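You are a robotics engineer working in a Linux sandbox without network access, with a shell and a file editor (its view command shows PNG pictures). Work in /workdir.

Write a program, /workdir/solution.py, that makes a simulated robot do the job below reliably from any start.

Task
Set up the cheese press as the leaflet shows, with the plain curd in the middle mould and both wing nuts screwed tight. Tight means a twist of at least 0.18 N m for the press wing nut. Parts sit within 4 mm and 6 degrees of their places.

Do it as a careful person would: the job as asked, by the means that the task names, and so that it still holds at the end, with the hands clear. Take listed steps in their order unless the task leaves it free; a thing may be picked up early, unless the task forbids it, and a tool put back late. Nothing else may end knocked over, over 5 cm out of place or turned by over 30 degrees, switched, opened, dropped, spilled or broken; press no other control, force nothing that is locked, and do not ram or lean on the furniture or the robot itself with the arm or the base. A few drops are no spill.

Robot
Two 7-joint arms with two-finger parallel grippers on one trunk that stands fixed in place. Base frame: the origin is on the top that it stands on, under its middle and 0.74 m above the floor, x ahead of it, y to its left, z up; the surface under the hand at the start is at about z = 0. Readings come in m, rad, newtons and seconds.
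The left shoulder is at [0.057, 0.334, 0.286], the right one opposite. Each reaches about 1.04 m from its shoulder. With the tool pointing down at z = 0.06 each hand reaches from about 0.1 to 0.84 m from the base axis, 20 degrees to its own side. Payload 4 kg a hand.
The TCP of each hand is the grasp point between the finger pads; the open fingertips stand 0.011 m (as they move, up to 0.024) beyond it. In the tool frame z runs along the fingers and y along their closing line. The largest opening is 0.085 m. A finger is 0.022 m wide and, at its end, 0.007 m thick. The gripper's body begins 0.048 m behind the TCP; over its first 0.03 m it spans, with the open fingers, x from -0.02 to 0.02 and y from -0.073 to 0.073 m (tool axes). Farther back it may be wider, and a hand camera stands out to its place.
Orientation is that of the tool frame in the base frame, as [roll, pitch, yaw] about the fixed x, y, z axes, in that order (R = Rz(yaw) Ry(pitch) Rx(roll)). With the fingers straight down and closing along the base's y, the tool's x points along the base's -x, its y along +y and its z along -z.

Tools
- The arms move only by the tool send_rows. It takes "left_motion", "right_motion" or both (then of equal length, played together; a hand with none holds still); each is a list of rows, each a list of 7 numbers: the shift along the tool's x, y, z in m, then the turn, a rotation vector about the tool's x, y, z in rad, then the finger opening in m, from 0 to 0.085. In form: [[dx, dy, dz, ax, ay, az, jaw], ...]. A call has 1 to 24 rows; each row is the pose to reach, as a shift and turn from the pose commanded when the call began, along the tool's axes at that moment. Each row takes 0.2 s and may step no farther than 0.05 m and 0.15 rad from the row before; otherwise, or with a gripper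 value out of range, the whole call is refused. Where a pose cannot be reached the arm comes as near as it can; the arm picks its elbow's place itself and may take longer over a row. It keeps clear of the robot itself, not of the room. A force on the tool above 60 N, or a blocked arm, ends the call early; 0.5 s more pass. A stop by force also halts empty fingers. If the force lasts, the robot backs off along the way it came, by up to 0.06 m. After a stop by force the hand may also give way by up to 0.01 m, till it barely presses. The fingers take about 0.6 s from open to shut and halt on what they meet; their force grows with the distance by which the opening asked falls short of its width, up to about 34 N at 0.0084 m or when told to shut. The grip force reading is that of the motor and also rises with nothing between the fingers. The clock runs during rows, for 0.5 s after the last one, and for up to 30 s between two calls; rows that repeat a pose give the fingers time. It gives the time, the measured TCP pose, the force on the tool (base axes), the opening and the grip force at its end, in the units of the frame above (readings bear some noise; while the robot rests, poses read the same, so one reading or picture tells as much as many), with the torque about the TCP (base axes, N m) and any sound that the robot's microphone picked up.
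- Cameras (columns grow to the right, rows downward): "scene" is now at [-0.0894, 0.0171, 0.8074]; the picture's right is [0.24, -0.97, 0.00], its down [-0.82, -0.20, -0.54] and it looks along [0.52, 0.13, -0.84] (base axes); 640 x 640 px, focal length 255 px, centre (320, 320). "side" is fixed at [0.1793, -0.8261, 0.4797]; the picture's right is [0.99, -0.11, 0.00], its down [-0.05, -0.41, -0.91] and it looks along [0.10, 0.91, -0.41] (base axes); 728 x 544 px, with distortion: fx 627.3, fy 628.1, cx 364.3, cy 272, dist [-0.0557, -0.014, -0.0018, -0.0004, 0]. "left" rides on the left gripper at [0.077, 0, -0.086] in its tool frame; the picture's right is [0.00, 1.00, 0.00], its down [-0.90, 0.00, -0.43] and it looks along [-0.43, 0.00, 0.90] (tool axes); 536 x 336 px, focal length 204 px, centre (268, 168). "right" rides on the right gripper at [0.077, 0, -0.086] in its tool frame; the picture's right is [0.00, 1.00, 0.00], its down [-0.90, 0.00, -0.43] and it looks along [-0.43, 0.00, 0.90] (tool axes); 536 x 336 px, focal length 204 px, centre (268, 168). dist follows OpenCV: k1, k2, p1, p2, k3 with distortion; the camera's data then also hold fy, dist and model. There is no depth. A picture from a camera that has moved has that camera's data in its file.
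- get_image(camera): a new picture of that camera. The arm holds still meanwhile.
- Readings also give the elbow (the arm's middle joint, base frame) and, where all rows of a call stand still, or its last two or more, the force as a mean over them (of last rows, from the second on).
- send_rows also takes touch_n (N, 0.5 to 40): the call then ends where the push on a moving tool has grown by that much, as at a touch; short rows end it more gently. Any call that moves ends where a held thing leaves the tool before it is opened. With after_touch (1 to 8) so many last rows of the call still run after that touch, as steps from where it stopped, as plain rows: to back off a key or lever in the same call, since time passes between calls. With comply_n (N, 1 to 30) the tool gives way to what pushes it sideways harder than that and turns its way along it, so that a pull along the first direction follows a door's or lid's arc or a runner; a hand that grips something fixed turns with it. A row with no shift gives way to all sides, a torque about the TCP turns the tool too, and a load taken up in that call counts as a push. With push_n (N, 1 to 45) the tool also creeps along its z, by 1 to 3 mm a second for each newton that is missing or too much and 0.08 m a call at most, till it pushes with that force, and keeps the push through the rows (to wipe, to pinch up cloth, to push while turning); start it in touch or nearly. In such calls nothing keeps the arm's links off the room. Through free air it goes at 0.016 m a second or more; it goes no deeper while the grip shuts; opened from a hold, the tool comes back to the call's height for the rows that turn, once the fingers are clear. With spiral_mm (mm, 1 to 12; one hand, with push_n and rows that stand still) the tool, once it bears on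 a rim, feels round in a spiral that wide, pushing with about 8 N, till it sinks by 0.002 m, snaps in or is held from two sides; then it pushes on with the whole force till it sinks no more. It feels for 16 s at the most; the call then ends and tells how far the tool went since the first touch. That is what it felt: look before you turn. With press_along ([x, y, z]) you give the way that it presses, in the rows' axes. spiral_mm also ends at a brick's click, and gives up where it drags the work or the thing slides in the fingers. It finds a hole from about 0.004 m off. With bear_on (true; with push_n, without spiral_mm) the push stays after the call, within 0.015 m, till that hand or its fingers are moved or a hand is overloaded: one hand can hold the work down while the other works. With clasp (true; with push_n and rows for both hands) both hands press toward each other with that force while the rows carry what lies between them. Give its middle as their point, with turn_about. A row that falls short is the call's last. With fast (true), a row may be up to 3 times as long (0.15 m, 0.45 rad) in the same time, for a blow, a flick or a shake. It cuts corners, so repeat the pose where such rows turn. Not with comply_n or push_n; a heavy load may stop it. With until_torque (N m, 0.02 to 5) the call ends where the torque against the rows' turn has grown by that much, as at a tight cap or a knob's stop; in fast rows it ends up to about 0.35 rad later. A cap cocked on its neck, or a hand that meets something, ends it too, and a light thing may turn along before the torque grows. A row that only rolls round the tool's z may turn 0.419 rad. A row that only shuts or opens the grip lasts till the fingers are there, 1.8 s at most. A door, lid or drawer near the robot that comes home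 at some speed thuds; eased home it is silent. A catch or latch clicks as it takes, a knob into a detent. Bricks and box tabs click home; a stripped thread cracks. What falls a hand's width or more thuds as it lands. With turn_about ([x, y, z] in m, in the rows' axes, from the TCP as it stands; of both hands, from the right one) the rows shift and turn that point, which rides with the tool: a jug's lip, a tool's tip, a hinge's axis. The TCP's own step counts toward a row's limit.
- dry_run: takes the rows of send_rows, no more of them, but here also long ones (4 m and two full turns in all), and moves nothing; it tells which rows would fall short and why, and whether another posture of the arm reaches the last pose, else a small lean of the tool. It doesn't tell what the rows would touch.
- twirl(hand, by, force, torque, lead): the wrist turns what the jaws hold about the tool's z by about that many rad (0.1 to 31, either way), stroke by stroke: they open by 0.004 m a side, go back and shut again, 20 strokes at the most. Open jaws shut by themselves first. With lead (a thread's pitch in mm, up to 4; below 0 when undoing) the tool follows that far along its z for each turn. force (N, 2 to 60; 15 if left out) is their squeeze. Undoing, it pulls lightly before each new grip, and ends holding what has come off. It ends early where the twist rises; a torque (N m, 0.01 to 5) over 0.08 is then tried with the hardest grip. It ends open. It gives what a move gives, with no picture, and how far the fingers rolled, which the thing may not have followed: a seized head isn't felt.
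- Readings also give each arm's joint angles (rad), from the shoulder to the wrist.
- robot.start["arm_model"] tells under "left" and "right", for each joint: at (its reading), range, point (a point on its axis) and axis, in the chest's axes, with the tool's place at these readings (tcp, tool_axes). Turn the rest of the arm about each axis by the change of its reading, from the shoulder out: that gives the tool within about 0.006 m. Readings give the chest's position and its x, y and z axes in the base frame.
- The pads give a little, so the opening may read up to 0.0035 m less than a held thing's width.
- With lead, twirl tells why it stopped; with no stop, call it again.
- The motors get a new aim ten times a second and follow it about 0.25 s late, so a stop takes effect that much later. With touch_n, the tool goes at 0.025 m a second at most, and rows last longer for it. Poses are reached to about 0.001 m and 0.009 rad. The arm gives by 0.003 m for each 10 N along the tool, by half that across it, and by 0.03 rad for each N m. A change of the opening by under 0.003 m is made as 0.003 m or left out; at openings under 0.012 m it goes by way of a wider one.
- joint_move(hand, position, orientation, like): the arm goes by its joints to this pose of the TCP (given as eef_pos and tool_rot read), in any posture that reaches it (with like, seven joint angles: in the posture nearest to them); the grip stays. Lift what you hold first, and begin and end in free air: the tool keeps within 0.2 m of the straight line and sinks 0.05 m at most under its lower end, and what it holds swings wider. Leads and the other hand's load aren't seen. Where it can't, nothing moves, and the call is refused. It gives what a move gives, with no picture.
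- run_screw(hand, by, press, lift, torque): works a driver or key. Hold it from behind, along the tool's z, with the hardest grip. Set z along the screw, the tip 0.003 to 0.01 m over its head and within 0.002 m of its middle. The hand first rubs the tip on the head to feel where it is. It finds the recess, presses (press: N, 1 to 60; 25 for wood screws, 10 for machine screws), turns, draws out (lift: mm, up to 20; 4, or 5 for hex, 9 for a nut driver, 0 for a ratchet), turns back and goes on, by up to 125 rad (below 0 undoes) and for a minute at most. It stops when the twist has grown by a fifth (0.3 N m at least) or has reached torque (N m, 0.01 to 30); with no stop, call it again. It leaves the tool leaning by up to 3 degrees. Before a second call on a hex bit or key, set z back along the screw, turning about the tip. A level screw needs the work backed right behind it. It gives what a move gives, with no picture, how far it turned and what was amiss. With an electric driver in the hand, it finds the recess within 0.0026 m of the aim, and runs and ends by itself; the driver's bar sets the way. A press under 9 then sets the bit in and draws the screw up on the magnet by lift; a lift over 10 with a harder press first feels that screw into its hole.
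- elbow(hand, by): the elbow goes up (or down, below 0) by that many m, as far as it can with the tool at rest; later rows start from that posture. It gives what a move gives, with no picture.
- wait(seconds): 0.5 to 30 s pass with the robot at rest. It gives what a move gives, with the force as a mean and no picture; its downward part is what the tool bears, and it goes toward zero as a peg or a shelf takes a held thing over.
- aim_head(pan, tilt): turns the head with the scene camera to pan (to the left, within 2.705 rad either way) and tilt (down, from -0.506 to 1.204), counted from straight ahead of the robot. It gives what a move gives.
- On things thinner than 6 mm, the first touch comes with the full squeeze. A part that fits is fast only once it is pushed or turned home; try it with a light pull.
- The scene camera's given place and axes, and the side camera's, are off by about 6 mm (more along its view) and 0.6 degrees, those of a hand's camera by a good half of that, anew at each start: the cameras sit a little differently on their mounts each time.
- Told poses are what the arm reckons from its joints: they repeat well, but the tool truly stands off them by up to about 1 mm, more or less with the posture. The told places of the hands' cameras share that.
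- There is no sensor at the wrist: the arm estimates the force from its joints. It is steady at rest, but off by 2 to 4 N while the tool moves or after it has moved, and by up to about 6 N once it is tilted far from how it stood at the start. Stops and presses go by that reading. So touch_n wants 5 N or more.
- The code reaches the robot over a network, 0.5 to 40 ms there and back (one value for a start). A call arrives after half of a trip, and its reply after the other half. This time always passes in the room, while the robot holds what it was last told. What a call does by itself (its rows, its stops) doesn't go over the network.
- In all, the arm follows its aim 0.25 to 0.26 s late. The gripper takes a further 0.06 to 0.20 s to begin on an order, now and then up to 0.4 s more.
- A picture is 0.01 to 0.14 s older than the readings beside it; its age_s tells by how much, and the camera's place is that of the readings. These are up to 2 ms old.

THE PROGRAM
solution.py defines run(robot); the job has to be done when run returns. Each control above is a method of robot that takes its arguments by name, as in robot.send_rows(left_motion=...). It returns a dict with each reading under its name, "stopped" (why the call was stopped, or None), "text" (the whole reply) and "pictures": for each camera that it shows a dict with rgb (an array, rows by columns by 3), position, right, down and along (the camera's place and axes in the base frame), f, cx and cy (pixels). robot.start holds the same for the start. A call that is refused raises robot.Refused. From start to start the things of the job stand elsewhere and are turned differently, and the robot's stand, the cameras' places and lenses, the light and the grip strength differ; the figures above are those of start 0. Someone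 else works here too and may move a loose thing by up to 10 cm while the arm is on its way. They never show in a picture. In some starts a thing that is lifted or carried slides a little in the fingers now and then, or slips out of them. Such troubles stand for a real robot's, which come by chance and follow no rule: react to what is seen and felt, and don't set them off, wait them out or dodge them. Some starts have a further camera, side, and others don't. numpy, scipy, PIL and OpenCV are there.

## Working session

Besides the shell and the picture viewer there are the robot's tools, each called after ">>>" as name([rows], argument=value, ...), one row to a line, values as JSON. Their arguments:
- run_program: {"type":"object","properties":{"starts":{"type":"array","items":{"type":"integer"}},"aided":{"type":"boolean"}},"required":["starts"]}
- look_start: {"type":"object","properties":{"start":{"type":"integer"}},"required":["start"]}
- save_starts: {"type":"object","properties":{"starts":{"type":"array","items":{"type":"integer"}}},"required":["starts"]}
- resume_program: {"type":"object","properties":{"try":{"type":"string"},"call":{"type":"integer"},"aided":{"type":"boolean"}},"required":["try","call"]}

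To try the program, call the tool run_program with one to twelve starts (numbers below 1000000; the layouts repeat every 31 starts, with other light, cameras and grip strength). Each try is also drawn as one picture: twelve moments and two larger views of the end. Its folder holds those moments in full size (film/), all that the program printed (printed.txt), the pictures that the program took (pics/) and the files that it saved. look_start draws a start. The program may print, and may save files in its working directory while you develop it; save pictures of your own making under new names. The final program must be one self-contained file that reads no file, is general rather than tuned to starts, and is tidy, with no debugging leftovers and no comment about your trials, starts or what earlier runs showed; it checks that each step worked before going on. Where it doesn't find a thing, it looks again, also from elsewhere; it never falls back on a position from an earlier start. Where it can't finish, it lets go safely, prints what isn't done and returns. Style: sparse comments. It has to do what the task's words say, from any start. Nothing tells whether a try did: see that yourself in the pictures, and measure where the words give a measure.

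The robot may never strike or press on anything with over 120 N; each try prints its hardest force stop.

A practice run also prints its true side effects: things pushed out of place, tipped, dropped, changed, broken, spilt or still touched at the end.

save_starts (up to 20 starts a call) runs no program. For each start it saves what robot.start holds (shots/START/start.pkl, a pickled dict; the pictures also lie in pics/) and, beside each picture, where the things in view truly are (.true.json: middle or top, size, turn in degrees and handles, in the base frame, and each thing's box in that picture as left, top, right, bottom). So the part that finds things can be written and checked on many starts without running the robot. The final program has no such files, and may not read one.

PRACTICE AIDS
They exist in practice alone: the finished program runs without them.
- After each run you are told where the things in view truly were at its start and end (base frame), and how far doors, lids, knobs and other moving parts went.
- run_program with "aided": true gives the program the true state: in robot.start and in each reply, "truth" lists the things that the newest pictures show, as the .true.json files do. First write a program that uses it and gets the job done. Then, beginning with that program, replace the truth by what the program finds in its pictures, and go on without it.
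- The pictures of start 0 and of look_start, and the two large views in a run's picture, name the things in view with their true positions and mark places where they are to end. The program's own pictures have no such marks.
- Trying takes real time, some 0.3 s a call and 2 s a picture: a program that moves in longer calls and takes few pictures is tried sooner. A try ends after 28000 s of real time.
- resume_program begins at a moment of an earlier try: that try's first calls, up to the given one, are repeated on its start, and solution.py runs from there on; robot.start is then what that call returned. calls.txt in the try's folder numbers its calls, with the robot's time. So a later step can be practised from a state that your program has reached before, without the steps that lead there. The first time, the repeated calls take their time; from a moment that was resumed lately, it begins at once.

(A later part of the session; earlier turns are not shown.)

```bash
cd /workdir && sed -n '151,675p' runs/051_start3054/log.txt | grep -vE "steady|there [0-9]|settle|stock|in hand|  dry |coarse" | sed -E 's/; the commanded pose is now the measured one//; s/\[\(0\.0.*//; s/np.float64//g; s/array//g; s/ +/ /g' | cut -c1-140 | head -260
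```

```text
 550 retraced [('draining plate', ([381. , -0.63, 47.03]), 1, 90, 0.58)]
 551 plan right cost 26.6 lean 15 [0.38 0.02 0.07] [0.67 1.94 0.42 0.59]
 557 seen draining plate 0.64 moved [ 0.02 -0.53 0.08] z 39.1 tilt 0.5
 564 grip 52.8 [ 0.11 0.62 -0.06] F 28.0 jaw 43.5
 576 seat [-0.12 -0.47 -0.56] -0.14 support [0.79 0.75 0.78]
 579 enter False [0.14 0.5 3.67] depth 7.0 release 3.0 [-1.3 0.5 4.9]
 579 down [0.14 0.5 3.67] [-1.3 0.5 4.9]
 587 placed [-0.07 0.51 2.65] yaw 0.10 tilt 0.4 judge 0.58
 587 == mould [66. 0. 12.]
 588 plan right cost 2.1 lean 15 [ 0.49 -0.16 0.05] [0.76 1.79 0.65 1.54]
 596 seen mould 0.87 moved [ 0.07 -0.17 0.04] z 7.9 tilt 0.0
 603 grip 51.6 [-0.54 -0.41 -0.12] F 20.2 jaw 47.0
 614 seat [-0.05 -0.04 2.64] -0.00 support [0.57 0.64 0.7 ]
 616 enter False [0.04 0.37 1.61] depth 4.0 release 0.0 [-2. -0.1 5.4]
 617 down [0.14 0.37 1.61] [-1.5 0.1 1.8]
 625 placed [0.08 0.3 1.68] yaw -0.00 tilt 0.1 judge 0.74
 625 == mould [ 0. 0. 12.]
 626 plan right cost 2.0 lean 15 [ 0.49 -0.3 0.05] [0.73 1.88 0.6 1.58]
 632 seen mould 0.81 moved [0.31 0.17 0.26] z 8.0 tilt 0.0
 639 grip 52.0 [-0.04 -0.45 1.04] F 17.0 jaw 47.0
 653 seat [0.26 0.89 2.66] -0.00 support [0.57 0.55 0.76]
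 658 enter False [-0.33 0.1 1.7 ] depth 4.0 release 0.0 [-0.2 1.8 3.6]
 659 down [-0.33 0.1 1.8 ] [0.7 0.8 0.5]
 667 placed [-0.16 0.04 1.48] yaw -0.00 tilt 0.1 judge 0.72
 667 == mould [-66. 0. 12.]
 668 plan right cost 2.6 lean 0 [ 0.49 -0.38 0.05] [0.71 1.88 0.67 1.24]
 674 seen mould 0.80 moved [0.42 0.51 1.01] z 8.4 tilt 0.1
 681 grip 52.0 [-0.32 -0.08 -0.44] F 20.3 jaw 47.0
 695 seat [0.41 0.12 2.94] -0.00 support [0.57 0.72 0.77]
 697 enter False [ 0.38 -0.35 1.12] depth 4.0 release 0.0 [-0.8 -0.7 3. ]
 697 down [ 0.38 -0.35 1.12] [-0.8 -0.7 3. ]
 707 placed [ 0.15 -0.28 1.1 ] yaw -0.00 tilt 0.2 judge 0.70
 707 == chilli curd [0. 0. 4.]
 708 plan right cost 2.1 lean 0 [ 0.41 -0.3 0.04] [0.63 2.15 0.51 1.37]
 716 seen chilli curd 0.93 moved [0.43 0.05 0.47] z 8.2 tilt 0.2
 728 grip 39.6 [ 0.19 0.18 -0.01] F 1.2 jaw 39.0
 748 seat [-0.02 0.09 3.89] -0.00 support [0.89 0.88 0.8 ]
 753 enter False [-0.21 -0.35 31.09] depth 39.0 release 23.0 [-0.6 1.2 0.8]
 754 down [ 0.69 1.25 24.49] [-0.9 1.6 3.4]
 762 placed [-1.53 2.26 -0.54] yaw -0.00 tilt 0.1 judge 0.56
 762 == plain curd [0. 0. 4.]
 764 plan right cost 1.9 lean 0 [ 0.4 -0.38 0.04] [0.62 2.18 0.5 1.61]
 772 seen plain curd 0.93 moved [0.26 0.16 0.11] z 8.0 tilt 0.1
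 784 grip 39.6 [-0.18 -0.1 0.34] F 1.1 jaw 39.0
 796 seat [0.05 0.19 3.79] -0.00 support [0.87 0.9 0.84]
 800 enter False [ 0.29 -0.3 31.29] depth 39.0 release 22.5 [-1.5 0.1 0.2]
 805 down [ 0.79 2.2 25.59] [-1.6 -0.6 3.9]
 814 TROUBLE the plain curd is not in the fingers 
 834 foot 0.79 0.80 [-0.16 -0.34 0. ] 0.03
 842 retraced [('plain curd', ([386.77, 4. , 92.87]), 0, 30, 0.46)]
 842 mould [1.25 1.25 4. ] 0.87 0.87
 842 mould [0. 1.25 4. ] 0.90 0.90
 842 mould [1.25 0. 4. ] 0.89 0.89
 843 plan left cost 10.3 lean 0 [0.39 0. 0.12] [ 0.63 1.73 0.88 -1.9 ]
 849 seen plain curd 0.63 moved [-4.75 -1.08 -3.82] z 76.0 tilt 0.2
 861 grip 52.0 [-0.17 0.09 -0.08] F 34.7 jaw 39.0
 871 seat [-0.37 -0.29 -0.84] 0.00 support [0.34 0.31 0.49]
 877 enter False [ 0.52 0.46 31.15] depth 39.0 release 4.0 [-1.1 -0.6 -0.4]
 881 down [ 0.62 0.16 21.25] [-1.5 -0.3 -1.3]
 892 seat [-0.28 -0.31 0.19] -0.00 support [0.29 0.36 0.47]
 896 enter False [-0.29 -0.4 32.1 ] depth 39.0 release 32.0 [-1.9 -1. -1.1]
 896 down [-0.29 -0.4 32.1 ] [-1.9 -1. -1.1]
 904 placed [-2.08 -5.23 0.44] yaw -0.00 tilt 0.5 judge 0.37
 904 == herb curd [0. 0. 4.]
 906 plan right cost 1.9 lean 0 [ 0.41 -0.21 0.04] [ 0.65 2.09 0.54 -1.69]
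 912 seen herb curd 0.84 moved [ 0.57 -0.09 0.14] z 7.9 tilt 0.2
 919 stop stopped in row 1 (right hand): the held thing left the tool [0.5 0.1 0.9] [-0.13 0.22 0.2 ]
 920 stop stopped in row 1 (right hand): the held thing left the tool [0.4 0.1 1.4] [-0.13 0.19 0.2 ]
 920 TROUBLE stopped in row 1 (right hand): the held thing left the tool 
 923 plan right cost 2.0 lean 0 [ 0.41 -0.21 0.04] [ 0.65 2.09 0.55 -0.38]
 929 seen herb curd 0.81 moved [-0.37 -0.29 0.53] z 8.5 tilt 0.2
 948 grip 38.8 [ 0.15 -0.78 0.72] F 2.2 jaw 38.2
 960 seat [-0.82 -0.87 0.08] -0.00 support [0.1 0.19 0.38]
 960 TROUBLE the mould is not where it was 
 963 stop stopped in row 6 (right hand): the held thing left the tool [-0.9 0.1 0.9] [-0.08 0.12 0. ]
 978 foot 0.77 0.78 [-0.07 -0.21 0. ] 0.00
 989 retraced [('herb curd', ([ 414.59, -216.93, 21.35]), 0, 0, 0.84), ('herb curd', ([ 414.59, -216.93, 21.3 ]), 0, 0, 0.78)]
 989 mould [2.5 1.25 2. ] 0.89 0.89
 989 mould [-2.5 -5. 4. ] 0.89 0.80
 989 mould [-18.75 -15. 2. ] 0.35 0.17
 998 reseat [ 2.86 5.58 -0. ] [3.22 5.72 0.43] 0.052
 999 reseat [3.32 4.82 0.33]
1008 foot 0.79 0.78 [-0.16 -0.51 -0. ] 0.01
1008 mould [1.25 0. 4. ] 0.88 0.88
1008 mould [ 1.25 -1.25 2. ] 0.90 0.90
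1008 mould [-16.25 -20. 0. ] 0.32 0.17
1009 plan right cost 2.0 lean 0 [ 0.41 -0.22 0.04] [0.64 2.1 0.54 0.68]
1015 seen herb curd 0.82 moved [ 0.13 -0.25 -0.56] z 7.8 tilt 0.2
1027 grip 39.6 [-0.05 0.25 0.48] F 1.8 jaw 39.0
1031 stop stopped in row 4 (right hand): the held thing left the tool [-0.8 -1.8 0.7] [ 0.05 -0.02 0.06]
1031 TROUBLE stopped in row 4 (right hand): the held thing left the tool 
1038 set down [ 0.41 -0.22 0.02]
1045 foot 0.78 0.79 [-0.1 -0.47 0. ] 0.08
1045 mould [1.25 0. 4. ] 0.89 0.89
1045 mould [ 1.25 -1.25 4. ] 0.90 0.90
1045 mould [-17.5 -20. 0. ] 0.33 0.18
1046 plan right cost 2.0 lean 0 [ 0.41 -0.22 0.04] [0.65 2.1 0.54 1.98]
1053 seen herb curd 0.63 moved [ 0.14 10.8 10.14] z 29.5 tilt 89.9
1053 TROUBLE the herb curd lies otherwise than it seemed 
1061 shift cost 7.0 ('right', ([ 0., -3., -2.]), '35', ([ 0.44, -0.24, 0.03]), '40')
1067 seen herb curd 0.60 moved [-0.27 -0.29 0.37] z 29.4 tilt 90.0
1072 shift cost 13.1 ('left', ([-1., 4., -1.]), '15', ([ 0.41, -0.25, 0.03]), '40')
1086 grip 39.2 [ 0.02 -0.01 0.87] F 1.3 jaw 39.0
1089 stop stopped in row 13 (left hand): the held thing left the tool [ 0. -0.7 -2. ] [ 0.11 -0.07 -0.12]
1089 TROUBLE stopped in row 13 (left hand): the held thing left the tool 
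1110 foot 0.73 0.73 [ 0.35 -0.78 -0. ] -0.05
1118 retraced [('herb curd', ([ 413.4 , -195.07, 29.12]), 95, 115, 0.61)]
1118 mould [1.25 0. 4. ] 0.89 0.89
1118 mould [ 1.25 -1.25 2. ] 0.89 0.89
1118 mould [-16.25 -20. 0. ] 0.33 0.15
1120 shift cost 9.0 ('left', ([ 0., 3., -3.]), '35', ([ 0.43, -0.24, 0.03]), '50')
1129 seen herb curd 0.65 moved [-0.21 0.13 0.66] z 29.3 tilt 87.7
1132 shift cost 9.6 ('left', ([ 0., 3., -2.]), '35', ([ 0.43, -0.24, 0.03]), '53')
1153 grip 38.8 [0.26 0.06 0.3 ] F 1.6 jaw 38.2
1161 set down [ 0.43 -0.25 0.03]
1165 plan right cost 2.0 lean 0 [ 0.43 -0.25 0.06] [0.62 2.08 0.58 1.8 ]
1171 seen herb curd 0.94 moved [ 1.08 4.64 -12.1 ] z 7.5 tilt 0.1
1178 stop stopped in row 1 (right hand): the held thing left the tool [-0.7 -0.9 1.2] [ 0.07 -0.17 0.17]
1184 grip 39.6 [ 0.28 -0.04 0.05] F 1.7 jaw 39.0
1196 seat [-0.02 0.58 0.19] 0.00 support [0.1 0.09 0.36]
1196 TROUBLE the mould is not where it was 
1203 set down [ 0.43 -0.25 0.02]
1210 foot 0.78 0.77 [-0.16 -0.58 -0. ] 0.05
1210 mould [1.25 0. 4. ] 0.89 0.89
1210 mould [ 1.25 -1.25 4. ] 0.90 0.90
1210 mould [-18.75 -20. 0. ] 0.32 0.16
1213 plan right cost 3.5 lean 0 [ 0.43 -0.25 0.04] [0.66 2.07 0.55 0.19]
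1219 seen herb curd 0.06 moved [-21.68 -21.16 18.26] z 36.7 tilt 89.1
1219 TROUBLE the herb curd is no longer there 
1253 plan right cost 2.1 lean 0 [ 0.38 -0.29 0.04] [ 0.59 2.25 0.46 -0.85]
1260 seen herb curd 0.84 moved [ 0.42 0.38 -0.56] z 8.0 tilt 0.1
1279 grip 38.8 [ 0.52 -0.02 -0.47] F 1.4 jaw 38.2
1283 stop stopped in row 4 (right hand): the held thing left the tool [-0.8 1.4 3.6] [-0.34 0.05 0.01]
1283 TROUBLE stopped in row 4 (right hand): the held thing left the tool 
1284 stop stopped in row 1 (right hand): the held thing left the tool [-1.1 0.4 0.9] [-0.23 -0.12 -0.07]
1295 set down [ 0.38 -0.29 0.02]
1302 foot 0.77 0.78 [-0.16 -0.37 0. ] 0.00
1302 mould [1.25 1.25 4. ] 0.88 0.88
1302 mould [ 1.25 -1.25 4. ] 0.90 0.90
1302 mould [-17.5 -20. 0. ] 0.34 0.18
1305 plan right cost 2.3 lean 0 [ 0.38 -0.29 0.04] [0.6 2.25 0.46 0.98]
1311 seen herb curd 0.90 moved [-0.19 -0.29 1.54] z 7.4 tilt 0.2
1318 stop stopped in row 1 (right hand): the held thing left the tool [-1.2 -0.2 1.4] [-0.07 0.01 0.34]
1324 grip 40.0 [ 0.08 0.13 -0.12] F 1.8 jaw 39.0
1331 stop stopped in row 4 (right hand): the held thing left the tool [ 1. 0.3 -1.2] [-0.23 0.14 -0.1 ]
1331 TROUBLE stopped in row 4 (right hand): the held thing left the tool 
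1341 set down [ 0.39 -0.3 0.04]
1348 foot 0.78 0.78 [-0.07 -0.55 0. ] 0.11
1348 mould [1.25 0. 4. ] 0.89 0.89
1348 mould [ 1.25 -1.25 2. ] 0.90 0.90
1348 mould [-17.5 -20. 0. ] 0.34 0.18
1350 plan right cost 2.9 lean 0 [ 0.39 -0.3 0.06] [0.56 2.23 0.51 0.04]
1356 seen herb curd 0.88 moved [ -1.51 8.25 -14.94] z 7.8 tilt 0.3
1363 stop stopped in row 1 (right hand): the held thing left the tool [-2.1 0.4 0.6] [-0.31 -0.1 0.3 ]
1369 grip 39.6 [-0.25 -0.3 0.49] F 1.4 jaw 39.0
1373 stop stopped in row 4 (right hand): the held thing left the tool [-1.8 0.5 0.9] [-0.22 -0.06 0.22]
1373 TROUBLE stopped in row 4 (right hand): the held thing left the tool 
1380 set down [ 0.38 -0.29 0.02]
1386 foot 0.78 0.80 [-0.23 -0.23 0. ] 0.05
1386 mould [1.25 1.25 4. ] 0.88 0.88
1386 mould [ 0. -1.25 4. ] 0.90 0.90
1386 mould [-17.5 -20. 2. ] 0.33 0.16
1389 plan right cost 3.9 lean 0 [ 0.38 -0.29 0.04] [0.6 2.24 0.47 1.78]
1395 seen herb curd 0.92 moved [-0.96 -0.84 0.73] z 7.5 tilt 0.1
1414 grip 38.8 [ 0.1 -0.37 -0.42] F 2.1 jaw 38.2
1415 stop stopped in row 1 (right hand): the held thing left the tool [-2.5 0.2 0.8] [-0.11 -0.42 0.01]
1421 stop stopped in row 4 (right hand): the held thing left the tool [-0.4 0.6 0.6] [-0.34 -0.03 -0.12]
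1421 TROUBLE stopped in row 4 (right hand): the held thing left the tool 
1427 set down [ 0.39 -0.3 0.04]
1434 foot 0.78 0.79 [-0.23 -0.57 -0. ] 0.05
1434 mould [1.25 0. 4. ] 0.89 0.89
1434 mould [ 1.25 -1.25 2. ] 0.90 0.90
1434 mould [-18.75 -16.25 0. ] 0.33 0.17
1439 plan left cost 4.1 lean 15 [ 0.39 -0.29 0.06] [1.07 0.97 0.94 0.76]
1446 seen herb curd 0.01 moved [-20.05 -17.35 -15. ] z 7.9 tilt 0.0
1446 TROUBLE the herb curd is no longer there 
1480 shift cost 11.1 ('right', ([-0., 4., -1.]), '15', ([ 0.49, -0.35, 0.04]), '25')
1487 seen herb curd 0.67 moved [2.01 0.72 1.49] z 22.4 tilt 89.5
1488 shift cost 5.8 ('right', ([-0., 4., -1.]), '15', ([ 0.49, -0.36, 0.03]), '40')
1496 stop stopped in row 1 (right hand): the held thing left the tool [-1.2 0.4 2.5] [-0.11 0. 0.07]
1509 grip 38.8 [0.3 0.41 0.44] F 1.5 jaw 38.2
1515 stop stopped in row 14 (right hand): the held thing left the tool [1.5 0.1 4.7] [-0.32 0.18 0.26]
1515 TROUBLE stopped in row 14 (right hand): the held thing left the tool 
1522 set down [ 0.52 -0.58 0.02]
1523 shift cost 20.2 ('right', ([-0., 4., -1.]), '15', ([ 0.48, -0.37, 0.03]), '40')
1534 seen herb curd 0.72 moved [-1.84 0. 1.72] z 21.1 tilt 88.6
1537 shift cost 25.4 ('right', ([ 0., 4., -1.]), '15', ([ 0.49, -0.36, 0.03]), '40')
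1546 stop stopped in row 1 (right hand): the held thing left the tool [-1.5 -0.7 1.2] [0.03 0.07 0.14]
1554 stop stopped in row 1 (right hand): the held thing left the tool [-1.6 -0.6 1. ] [0.01 0.06 0.13]
1555 stop stopped in row 1 (right hand): the held thing left the tool [-1.8 -1.3 1.3] [ 0.02 -0.13 0.04]
1555 TROUBLE stopped in row 1 (right hand): the held thing left the tool 
1562 shift cost 29.1 ('right', ([ 0., 3., -2.]), '35', ([ 0.48, -0.37, 0.03]), '40')
1569 seen herb curd 0.67 moved [-0.62 0.68 -0.24] z 20.7 tilt 88.4
1581 shift cost 57.9 ('right', ([ 0., 4., -1.]), '15', ([ 0.48, -0.37, 0.03]), '40')
1583 slide right cost 2.6 lean 0 jaw 4 [ 499.12 -536.89 25.84] [ 9.55 -23.11 -0. ]
1589 slid False [ 0.08 0.09 -0.24] [ 9.7 -23.9 0.4] [-0.6 1.6 1.6] w 4.4
1593 shift cost 10.8 ('right', ([ 0., 3., -2.]), '35', ([ 0.48, -0.37, 0.03]), '40')
1599 seen herb curd 0.68 moved [-5.51 10.21 -0.22] z 20.7 tilt 88.7
1611 shift cost 48.0 ('right', ([-0., 3., -2.]), '35', ([ 0.48, -0.37, 0.03]), '40')
1612 slide right cost 2.7 lean 0 jaw 4 [ 490.92 -623.65 25.84] [17.69 17.66 -0. ]
1618 slid False [ 0.58 0.15 -0.34] [17.5 18.1 0. ] [-0.5 -0.3 1.2] w 3.2
1627 shift cost 17.2 ('right', ([-0., 3., -2.]), '35', ([ 0.49, -0.36, 0.03]), '40')
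1630 short [-1.29 1.17 -2.12] [ 0.55 -1.56 -22.94] [ 0.51 -0.62 0.1 ] [-0.89 1.45 -1.61 1.03 1.46 2.05 3.06]
1633 short [-30.94 -38.22 5. ] [ 16.52 -1.01 -164.65] [ 0.54 -0.58 0.09] [-0.89 1.45 -1.61 1.06 1.46 2.05 3.06]
1633 TROUBLE the right hand fell short 
1638 short [ -0.5 1.3 -20.1] [ 0.06 -0.63 -0.06] [ 0.51 -0.62 0.13] [-0.89 1.41 -1.62 1.06 1.43 2.06 3.06]
1650 shift cost 49.4 ('right', ([-0., 3., -2.]), '35', ([ 0.48, -0.22, 0.03]), '40')
1670 seen herb curd 0.51 moved [ -9.95 -10.65 7.65] z 28.7 tilt 89.1
1677 shift cost 12.9 ('right', ([ 0., 2., -3.]), '55', ([ 0.47, -0.34, 0.03]), '36')
1691 grip 39.2 [0.1 0.12 0.5 ] F 1.2 jaw 39.0
1692 stop stopped in row 4 (right hand): the held thing left the tool [-0.8 0.4 1.6] [-0.39 0.06 -0.63]
1696 TROUBLE stopped in row 4 (right hand): the held thing left the tool 
1717 foot 0.77 0.78 [-0.19 -0.73 -0. ] 0.10
1724 retraced [('herb curd', ([ 510.16, -595.76, 12.38]), 0, 125, 0.78), ('herb curd', ([ 510.11, -595.76, 12.31]), 0, 0, 0.78)]
1724 mould [1.25 0. 4. ] 0.89 0.89
1724 mould [ 1.25 -1.25 4. ] 0.90 0.90
1724 mould [-17.5 -20. 0. ] 0.34 0.17
1725 plan right cost 2.2 lean 0 [ 0.51 -0.6 0.03] [0.85 1.57 0.81 1.6 ]
1731 seen herb curd 0.79 moved [-0.01 0.09 -0.14] z -0.8 tilt 0.1
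1743 grip 39.6 [ 0.03 -0.3 0.05] F 1.5 jaw 39.0
1750 stop stopped in row 4 (right hand): the held thing left the tool [-1.9 0.3 0.8] [-0.14 -0.23 -0.08]
1750 TROUBLE stopped in row 4 (right hand): the held thing left the tool 
1770 foot 0.77 0.79 [-0.1 -0.52 -0. ] 0.06
1783 retraced [('herb curd', ([ 393.06, -238.24, 20.98]), 0, 0, 0.84)]
1783 mould [1.25 1.25 4. ] 0.88 0.88
1783 mould [ 1.25 -1.25 4. ] 0.90 0.90
1783 mould [-17.5 -20. 2. ] 0.33 0.16
1785 plan right cost 3.0 lean 0 [ 0.39 -0.24 0.04] [ 0.62 2.18 0.5 -2.23]
1792 seen herb curd 0.73 moved [ 0.02 0.4 -0.43] z 7.6 tilt 0.1
1804 grip 39.6 [-0.18 -0.67 0.56] F 1.4 jaw 39.0
1816 seat [ 0.09 -0.03 -0.39] -0.00 support [0.14 0.29 0.32]
1816 TROUBLE the mould is not where it was 
1823 set down [ 0.39 -0.24 0.02]
1831 foot 0.77 0.78 [ 0.17 -0.47 0. ] 0.04
1831 mould [1.25 0. 4. ] 0.88 0.88
1831 mould [ 1.25 -1.25 2. ] 0.90 0.90
1831 mould [-17.5 -20. 0. ] 0.33 0.18
1833 plan left cost 3.3 lean 0 [ 0.39 -0.24 0.04] [ 1.1 0.92 1.16 -1.21]
1840 seen herb curd 0.78 moved [-0.08 -1.01 1.64] z 7.0 tilt 0.1
1852 grip 39.2 [-0.52 -0.08 0. ] F 1.4 jaw 39.0
1853 stop stopped in row 1 (left hand): the held thing left the tool [-1.5 0.3 -1.9] [-0.06 -0.3 -0.05]
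1880 seat [-0.09 0.08 0.06] 0.00 support [0.2 0.11 0.18]
1880 TROUBLE the mould is not where it was 
1891 set down [ 0.38 -0.24 0.02]
1899 foot 0.72 0.73 [-0.09 -0.53 0. ] -0.07
1899 mould [2.5 1.25 4. ] 0.88 0.88
1899 mould [ 1.25 -1.25 2. ] 0.90 0.90
1899 mould [-17.5 -20. 0. ] 0.32 0.14
1901 plan left cost 4.0 lean 15 [ 0.37 -0.23 0.04] [ 0.93 1.37 0.7 -0.75]
1907 seen herb curd 0.51 moved [-0.36 -0.13 9.67] z 29.7 tilt 88.0
1907 TROUBLE the herb curd lies otherwise than it seemed 
1915 shift cost 13.7 ('left', ([-4., 0., -1.]), '15', ([ 0.46, -0.29, 0.03]), '40')
1921 seen herb curd 0.65 moved [ 0.57 -0.25 -0.5 ] z 28.0 tilt 86.4
1924 shift cost 13.6 ('left', ([-3., 0., -2.]), '35', ([ 0.41, -0.25, 0.03]), '40')
1940 stop stopped in row 1 (left hand): the held thing left the tool [-0.2 -1.5 -1.4] [ 0.08 -0.44 0. ]
1946 grip 38.4 [-0.41 -0.1 0.76] F 1.0 jaw 38.2
1955 set down [ 0.43 -0.25 0.03]
1959 end t 2720.2
```

View /workdir/runs/051_start3054/film.png

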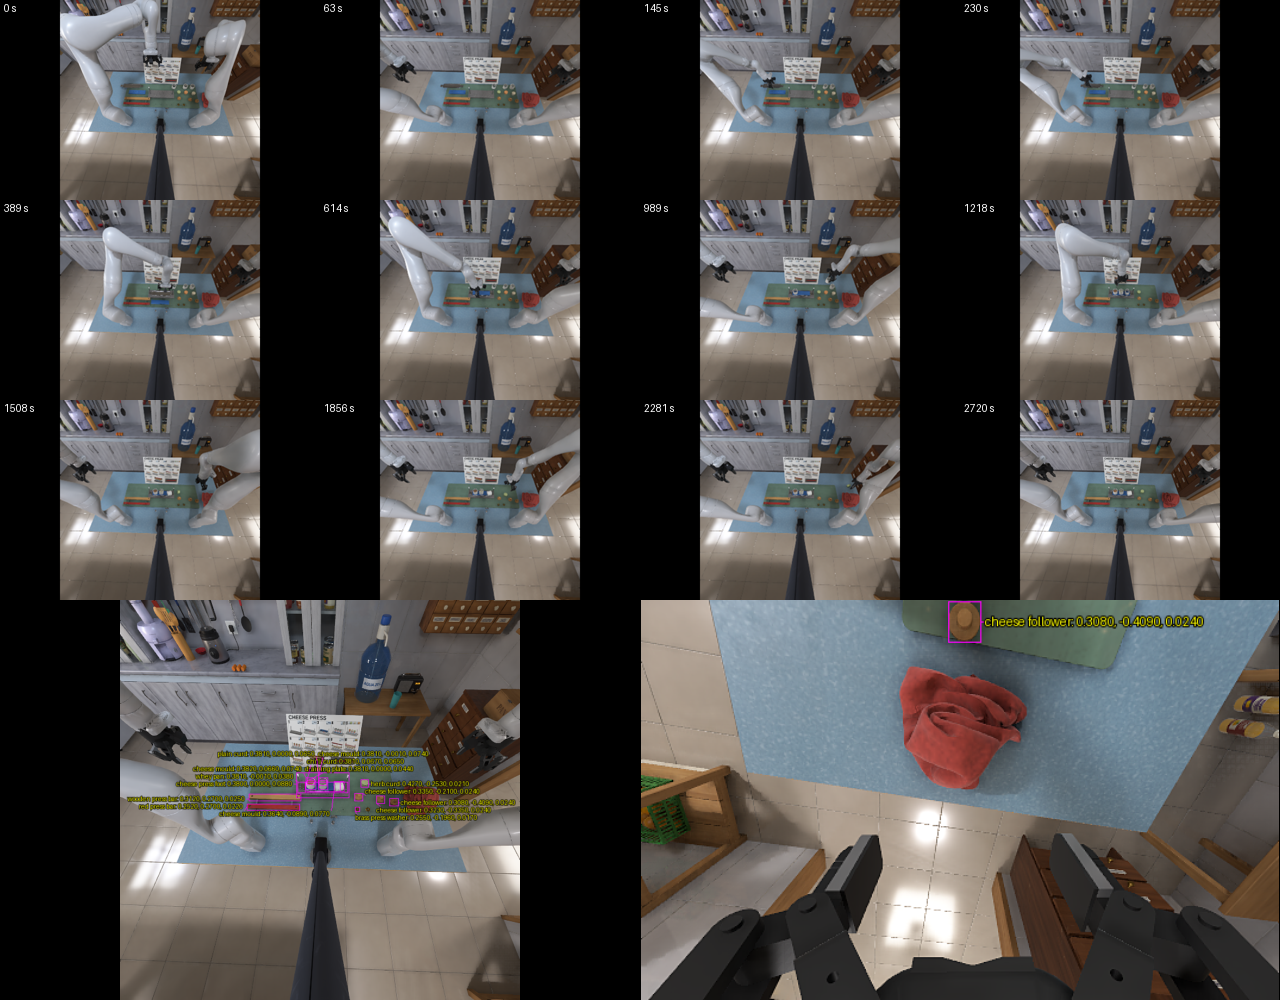

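```bash
cd /workdir && sed -n '1,430p' runs/051_start3055/log.txt | grep -vE "steady|there [0-9]|settle|stock|in hand|  dry |coarse" | sed -E 's/; the commanded pose is now the measured one//; s/\[\(0\.0.*//; s/np.float64//g; s/array//g; s/ +/ /g' | cut -c1-140 | head -100; cat runs/051_start3055/printed.txt | tail -5 | cut -c1-300
```

```text
 22 left mount [-0.61 -4.33 -4.3 ] [-0.16 -0.29 0.08] white [-0.2 -0.14 4.63]
 41 right mount [-1.43 2.3 -3.35] [-0.09 -0.54 -0.17] white [-0.17 -0.16 4.78]
 41 == whey pan [ 0. 0. 24.]
 44 plan left cost 8.8 lean 15 [0.5 0.36 0.03] [0.78 1.85 0.61 1.7 ]
 50 seen whey pan 0.91 moved [ 0.24 0.56 -0.7 ] z 6.8 tilt 1.2
 57 grip 61.9 [ 0.05 -0.32 0.18] F 30.1 jaw 53.0
 68 seat [ 0.53 0.07 -1.12] -0.06 support [0.75 0.69 0. ]
 70 enter False [ -0.11 -0.59 128.71] depth 136.5 release 0.0 [-0.3 0.6 0.2]
 74 down [0.19 0.11 3.91] [1.6 0. 1.8]
 82 placed [ 0.1 -0.45 0.78] yaw 0.15 tilt 1.3 judge 0.76
 82 == draining plate [0. 0. 4.]
 83 plan left cost 2.0 lean 0 [0.4 0.39 0.03] [0.65 2.17 0.47 1.08]
 90 seen draining plate 0.75 moved [ 1.06 -0.11 2.73] z 6.8 tilt 0.0
 97 grip 52.8 [0.47 0.33 0.1 ] F 31.8 jaw 43.5
 99 stop stopped in row 6 (left hand): the held thing left the tool [2.5 0.2 1. ] [-0.11 0.37 0.11]
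 99 TROUBLE stopped in row 6 (left hand): the held thing left the tool 
 114 foot 0.81 0.80 [ 0.29 -0.12 -0. ] -0.01
 121 retraced [('draining plate', ([363.08, 393.03, 18.78]), 0, 88, 0.59), ('draining plate', ([363.06, 393.01, 18.81]), 0, 88, 0.61)]
 122 plan left cost 50.6 lean 0 [0.36 0.39 0.04] [0.6 2.3 0.42 1.02]
 123 shift cost 50.7 ('left', ([35., 0., 4.]), '0', ([0.43, 0.43, 0.03]), '0')
 130 seen draining plate 0.54 moved [ 0.19 -0.2 0.06] z 10.9 tilt 0.5
 131 shift cost 50.2 ('left', ([35., -0., 4.]), '0', ([0.43, 0.43, 0.03]), '0')
 132 slide left cost 2.4 lean 0 jaw 4 [363.3 392.93 51.1 ] [23.1 -9.55 -0. ]
 136 slid True [ 1. -0.03 -3.3 ] [22.3 -8.4 0. ] [-0.4 2.3 9.1] w 0.0
 139 stop stopped in row 1 (left hand): the held thing left the tool [2.6 2.5 1. ] [-0.54 0.4 -0.01]
 139 TROUBLE stopped in row 1 (left hand): the held thing left the tool 
 145 plan left cost 2.2 lean 0 [0.39 0.38 0.04] [0.62 2.24 0.46 1.05]
 151 seen draining plate 0.56 moved [-0.14 -2.67 0.09] z 10.8 tilt 0.3
 158 grip 52.8 [-0.17 -0.32 -0.09] F 31.0 jaw 43.5
 160 stop stopped in row 6 (left hand): the held thing left the tool [ 0.3 1.2 -1.5] [-0.3 0.12 0.05]
 160 TROUBLE stopped in row 6 (left hand): the held thing left the tool 
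 175 foot 0.81 0.82 [-0.04 -0.33 0. ] 0.02
 190 retraced [('draining plate', ([386.5 , 382.08, 18.22]), 0, 90, 0.6), ('draining plate', ([386.46, 382.03, 18.23]), 0, 90, 0.61)]
 191 plan left cost 2.1 lean 0 [0.39 0.38 0.04] [0.62 2.24 0.45 1.01]
 197 seen draining plate 0.55 moved [ 0.11 -0.28 0.94] z 11.2 tilt 0.1
 204 grip 52.8 [0.62 0.03 0.39] F 31.5 jaw 43.5
 217 seat [ 0.18 1.45 -0.49] 0.02 support [0.81 0.78 0.88]
 225 enter True [ 0.28 -0.26 3.8 ] depth 7.0 release 1.0 [1.3 3.1 1.4]
 239 seat [ 0.25 -0.25 -0.3 ] 0.07 support [0.79 0.77 0.89]
 241 enter True [ 0.37 -0.05 3.35] depth 7.0 release 1.0 [0.7 1.1 1.6]
 242 down [ 0.47 -0.15 3.35] [0.8 1.8 3.8]
 250 placed [ 0.8 -0.13 2.55] yaw 0.24 tilt 1.2 judge 0.53
 250 == mould [66. 0. 12.]
 251 plan left cost 2.2 lean 15 [ 0.49 -0.11 0.05] [ 1.03 1.1 1.17 -2.04]
 259 seen mould 0.79 moved [ 0.14 -0.13 -0.66] z 7.8 tilt 0.0
 266 grip 50.4 [-0.07 -0.4 -0.05] F 17.2 jaw 47.0
 278 seat [-0.18 -0.46 2.75] -0.00 support [0.55 0.53 0.71]
 280 enter False [-0.18 -0.49 1.26] depth 4.0 release 0.0 [1.9 0.2 2.5]
 280 down [-0.18 -0.49 1.26] [1.9 0.2 2.5]
 288 placed [-0.1 -0.48 1.28] yaw 0.00 tilt 0.2 judge 0.68
 288 == mould [ 0. 0. 12.]
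 292 plan right cost 2.4 lean 15 [ 0.5 -0.2 0.05] [0.81 1.65 0.87 2.07]
 298 seen mould 0.84 moved [-0.2 -0.23 -0.28] z 7.9 tilt 0.1
 305 grip 50.4 [-0.23 0.85 -0.13] F 17.4 jaw 47.0
 317 seat [-0.93 -0.12 2.02] -0.00 support [0.6 0.61 0.62]
 322 enter False [0.49 0.1 2.34] depth 4.0 release 0.0 [-3.2 -2.3 3.4]
 323 down [0.59 0.5 2.24] [-2.5 -1.5 0.1]
 331 placed [0.69 0. 1.91] yaw 0.00 tilt 0.2 judge 0.66
 331 == mould [-66. 0. 12.]
 332 plan right cost 2.8 lean 0 [ 0.5 -0.35 0.05] [0.73 1.85 0.67 0.92]
 339 seen mould 0.62 moved [-0.46 3.59 1.7 ] z 5.0 tilt 11.5
 346 grip 52.0 [-0.32 0.21 -0.08] F 17.2 jaw 47.0
 360 seat [-0.8 0.02 3.41] -0.00 support [0.58 0.63 0.75]
 363 enter False [0.25 0.24 0.48] depth 4.0 release 0.0 [-2.2 -1. 0.1]
 363 down [0.25 0.24 0.48] [-2.2 -1. 0.1]
 373 placed [0.08 0.31 0.68] yaw 0.00 tilt 0.2 judge 0.64
 373 == chilli curd [0. 0. 4.]
 374 plan right cost 2.3 lean 0 [ 0.43 -0.2 0.04] [0.66 2.05 0.57 1.21]
 382 seen chilli curd 0.90 moved [-0.11 -0.4 -0.43] z 7.6 tilt 0.2
 394 grip 39.6 [-0.2 0.11 -0.28] F 1.2 jaw 39.0
 406 seat [-0.55 -0.22 3.59] -0.00 support [0.9 0.88 0.81]
 408 enter False [ 0.22 0.3 30.81] depth 39.0 release 23.5 [-2.7 1.8 0.2]
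 413 down [-0.08 0.8 26.31] [-4.8 0.3 19.1]
 415 short [ -0.5 -3.8 -14.2] [-0.78 0.45 0.5 ] [0.38 0.17 0.14] [ 0.67 0.95 -0.74 1.18 0.63 1.25 0.96]
 423 placed [ 0.48 2.15 -1.89] yaw 0.00 tilt 0.7 judge 0.60
 423 == plain curd [0. 0. 4.]
 424 plan right cost 2.1 lean 0 [ 0.42 -0.31 0.04] [ 0.64 2.12 0.53 -1.45]
 433 seen plain curd 0.86 moved [-0.13 0.1 -1.07] z 7.5 tilt 0.1
 459 grip 37.9 [-0.19 0.01 -0.19] F 1.5 jaw 37.4
 479 seat [-0.57 0.26 3.25] -0.00 support [0.84 0.83 0.77]
 484 enter False [ 0.03 -0.25 30.95] depth 39.0 release 24.5 [-2.7 -0.9 -0.6]
 489 down [ 0.83 1.05 26.35] [-2.7 -3.4 13.6]
 497 placed [ 1.21 -0.98 -0.89] yaw 0.00 tilt 0.4 judge 0.51
 497 == herb curd [0. 0. 4.]
 499 plan left cost 2.2 lean 0 [0.47 0.05 0.04] [ 0.81 1.65 0.77 -1.48]
 505 seen herb curd 0.76 moved [ 0.56 -0.04 0.15] z 8.1 tilt 0.1
 512 stop stopped in row 1 (left hand): the held thing left the tool [-0.2 1.2 3. ] [-0.31 -0.02 0.11]
 518 grip 39.6 [-0.27 0.32 0.1 ] F 1.8 jaw 39.0
 530 seat [0.06 0.25 3.63] -0.00 support [0.81 0.81 0.76]
 532 enter False [-0.36 -0. 30.96] depth 39.0 release 23.5 [1.5 2.9 1. ]
 537 down [ 0.64 -0.9 25.66] [-1.1 2.9 22.4]
 547 placed [ 2.86 0.14 -1.75] yaw 0.00 tilt 0.2 judge 0.60
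 547 == follower [ 0. 0. 30.]
 548 plan left cost 2.2 lean 15 [ 0.33 -0.11 0.05] [ 0.76 1.8 0.66 -1.64]
 554 seen follower 0.82 moved [0.35 0.37 0.37] z 8.4 tilt 0.2
 561 grip 19.2 [0.19 0.2 0.46] F 27.1 jaw 11.0
 572 seat [0.11 0.56 3.63] -0.00 support [0.81 0.84 0.78]
 575 enter False [ 0.35 -0.06 4.8 ] depth 13.0 release 0.0 [ 1.4 1.7 -0.1]
 576 down [ 0.45 -0.26 -2.8 ] [2. 1.9 0.8]
 584 placed [ 1.29 0.3 -1.91] yaw -0.00 tilt 1.9 judge 0.69
```

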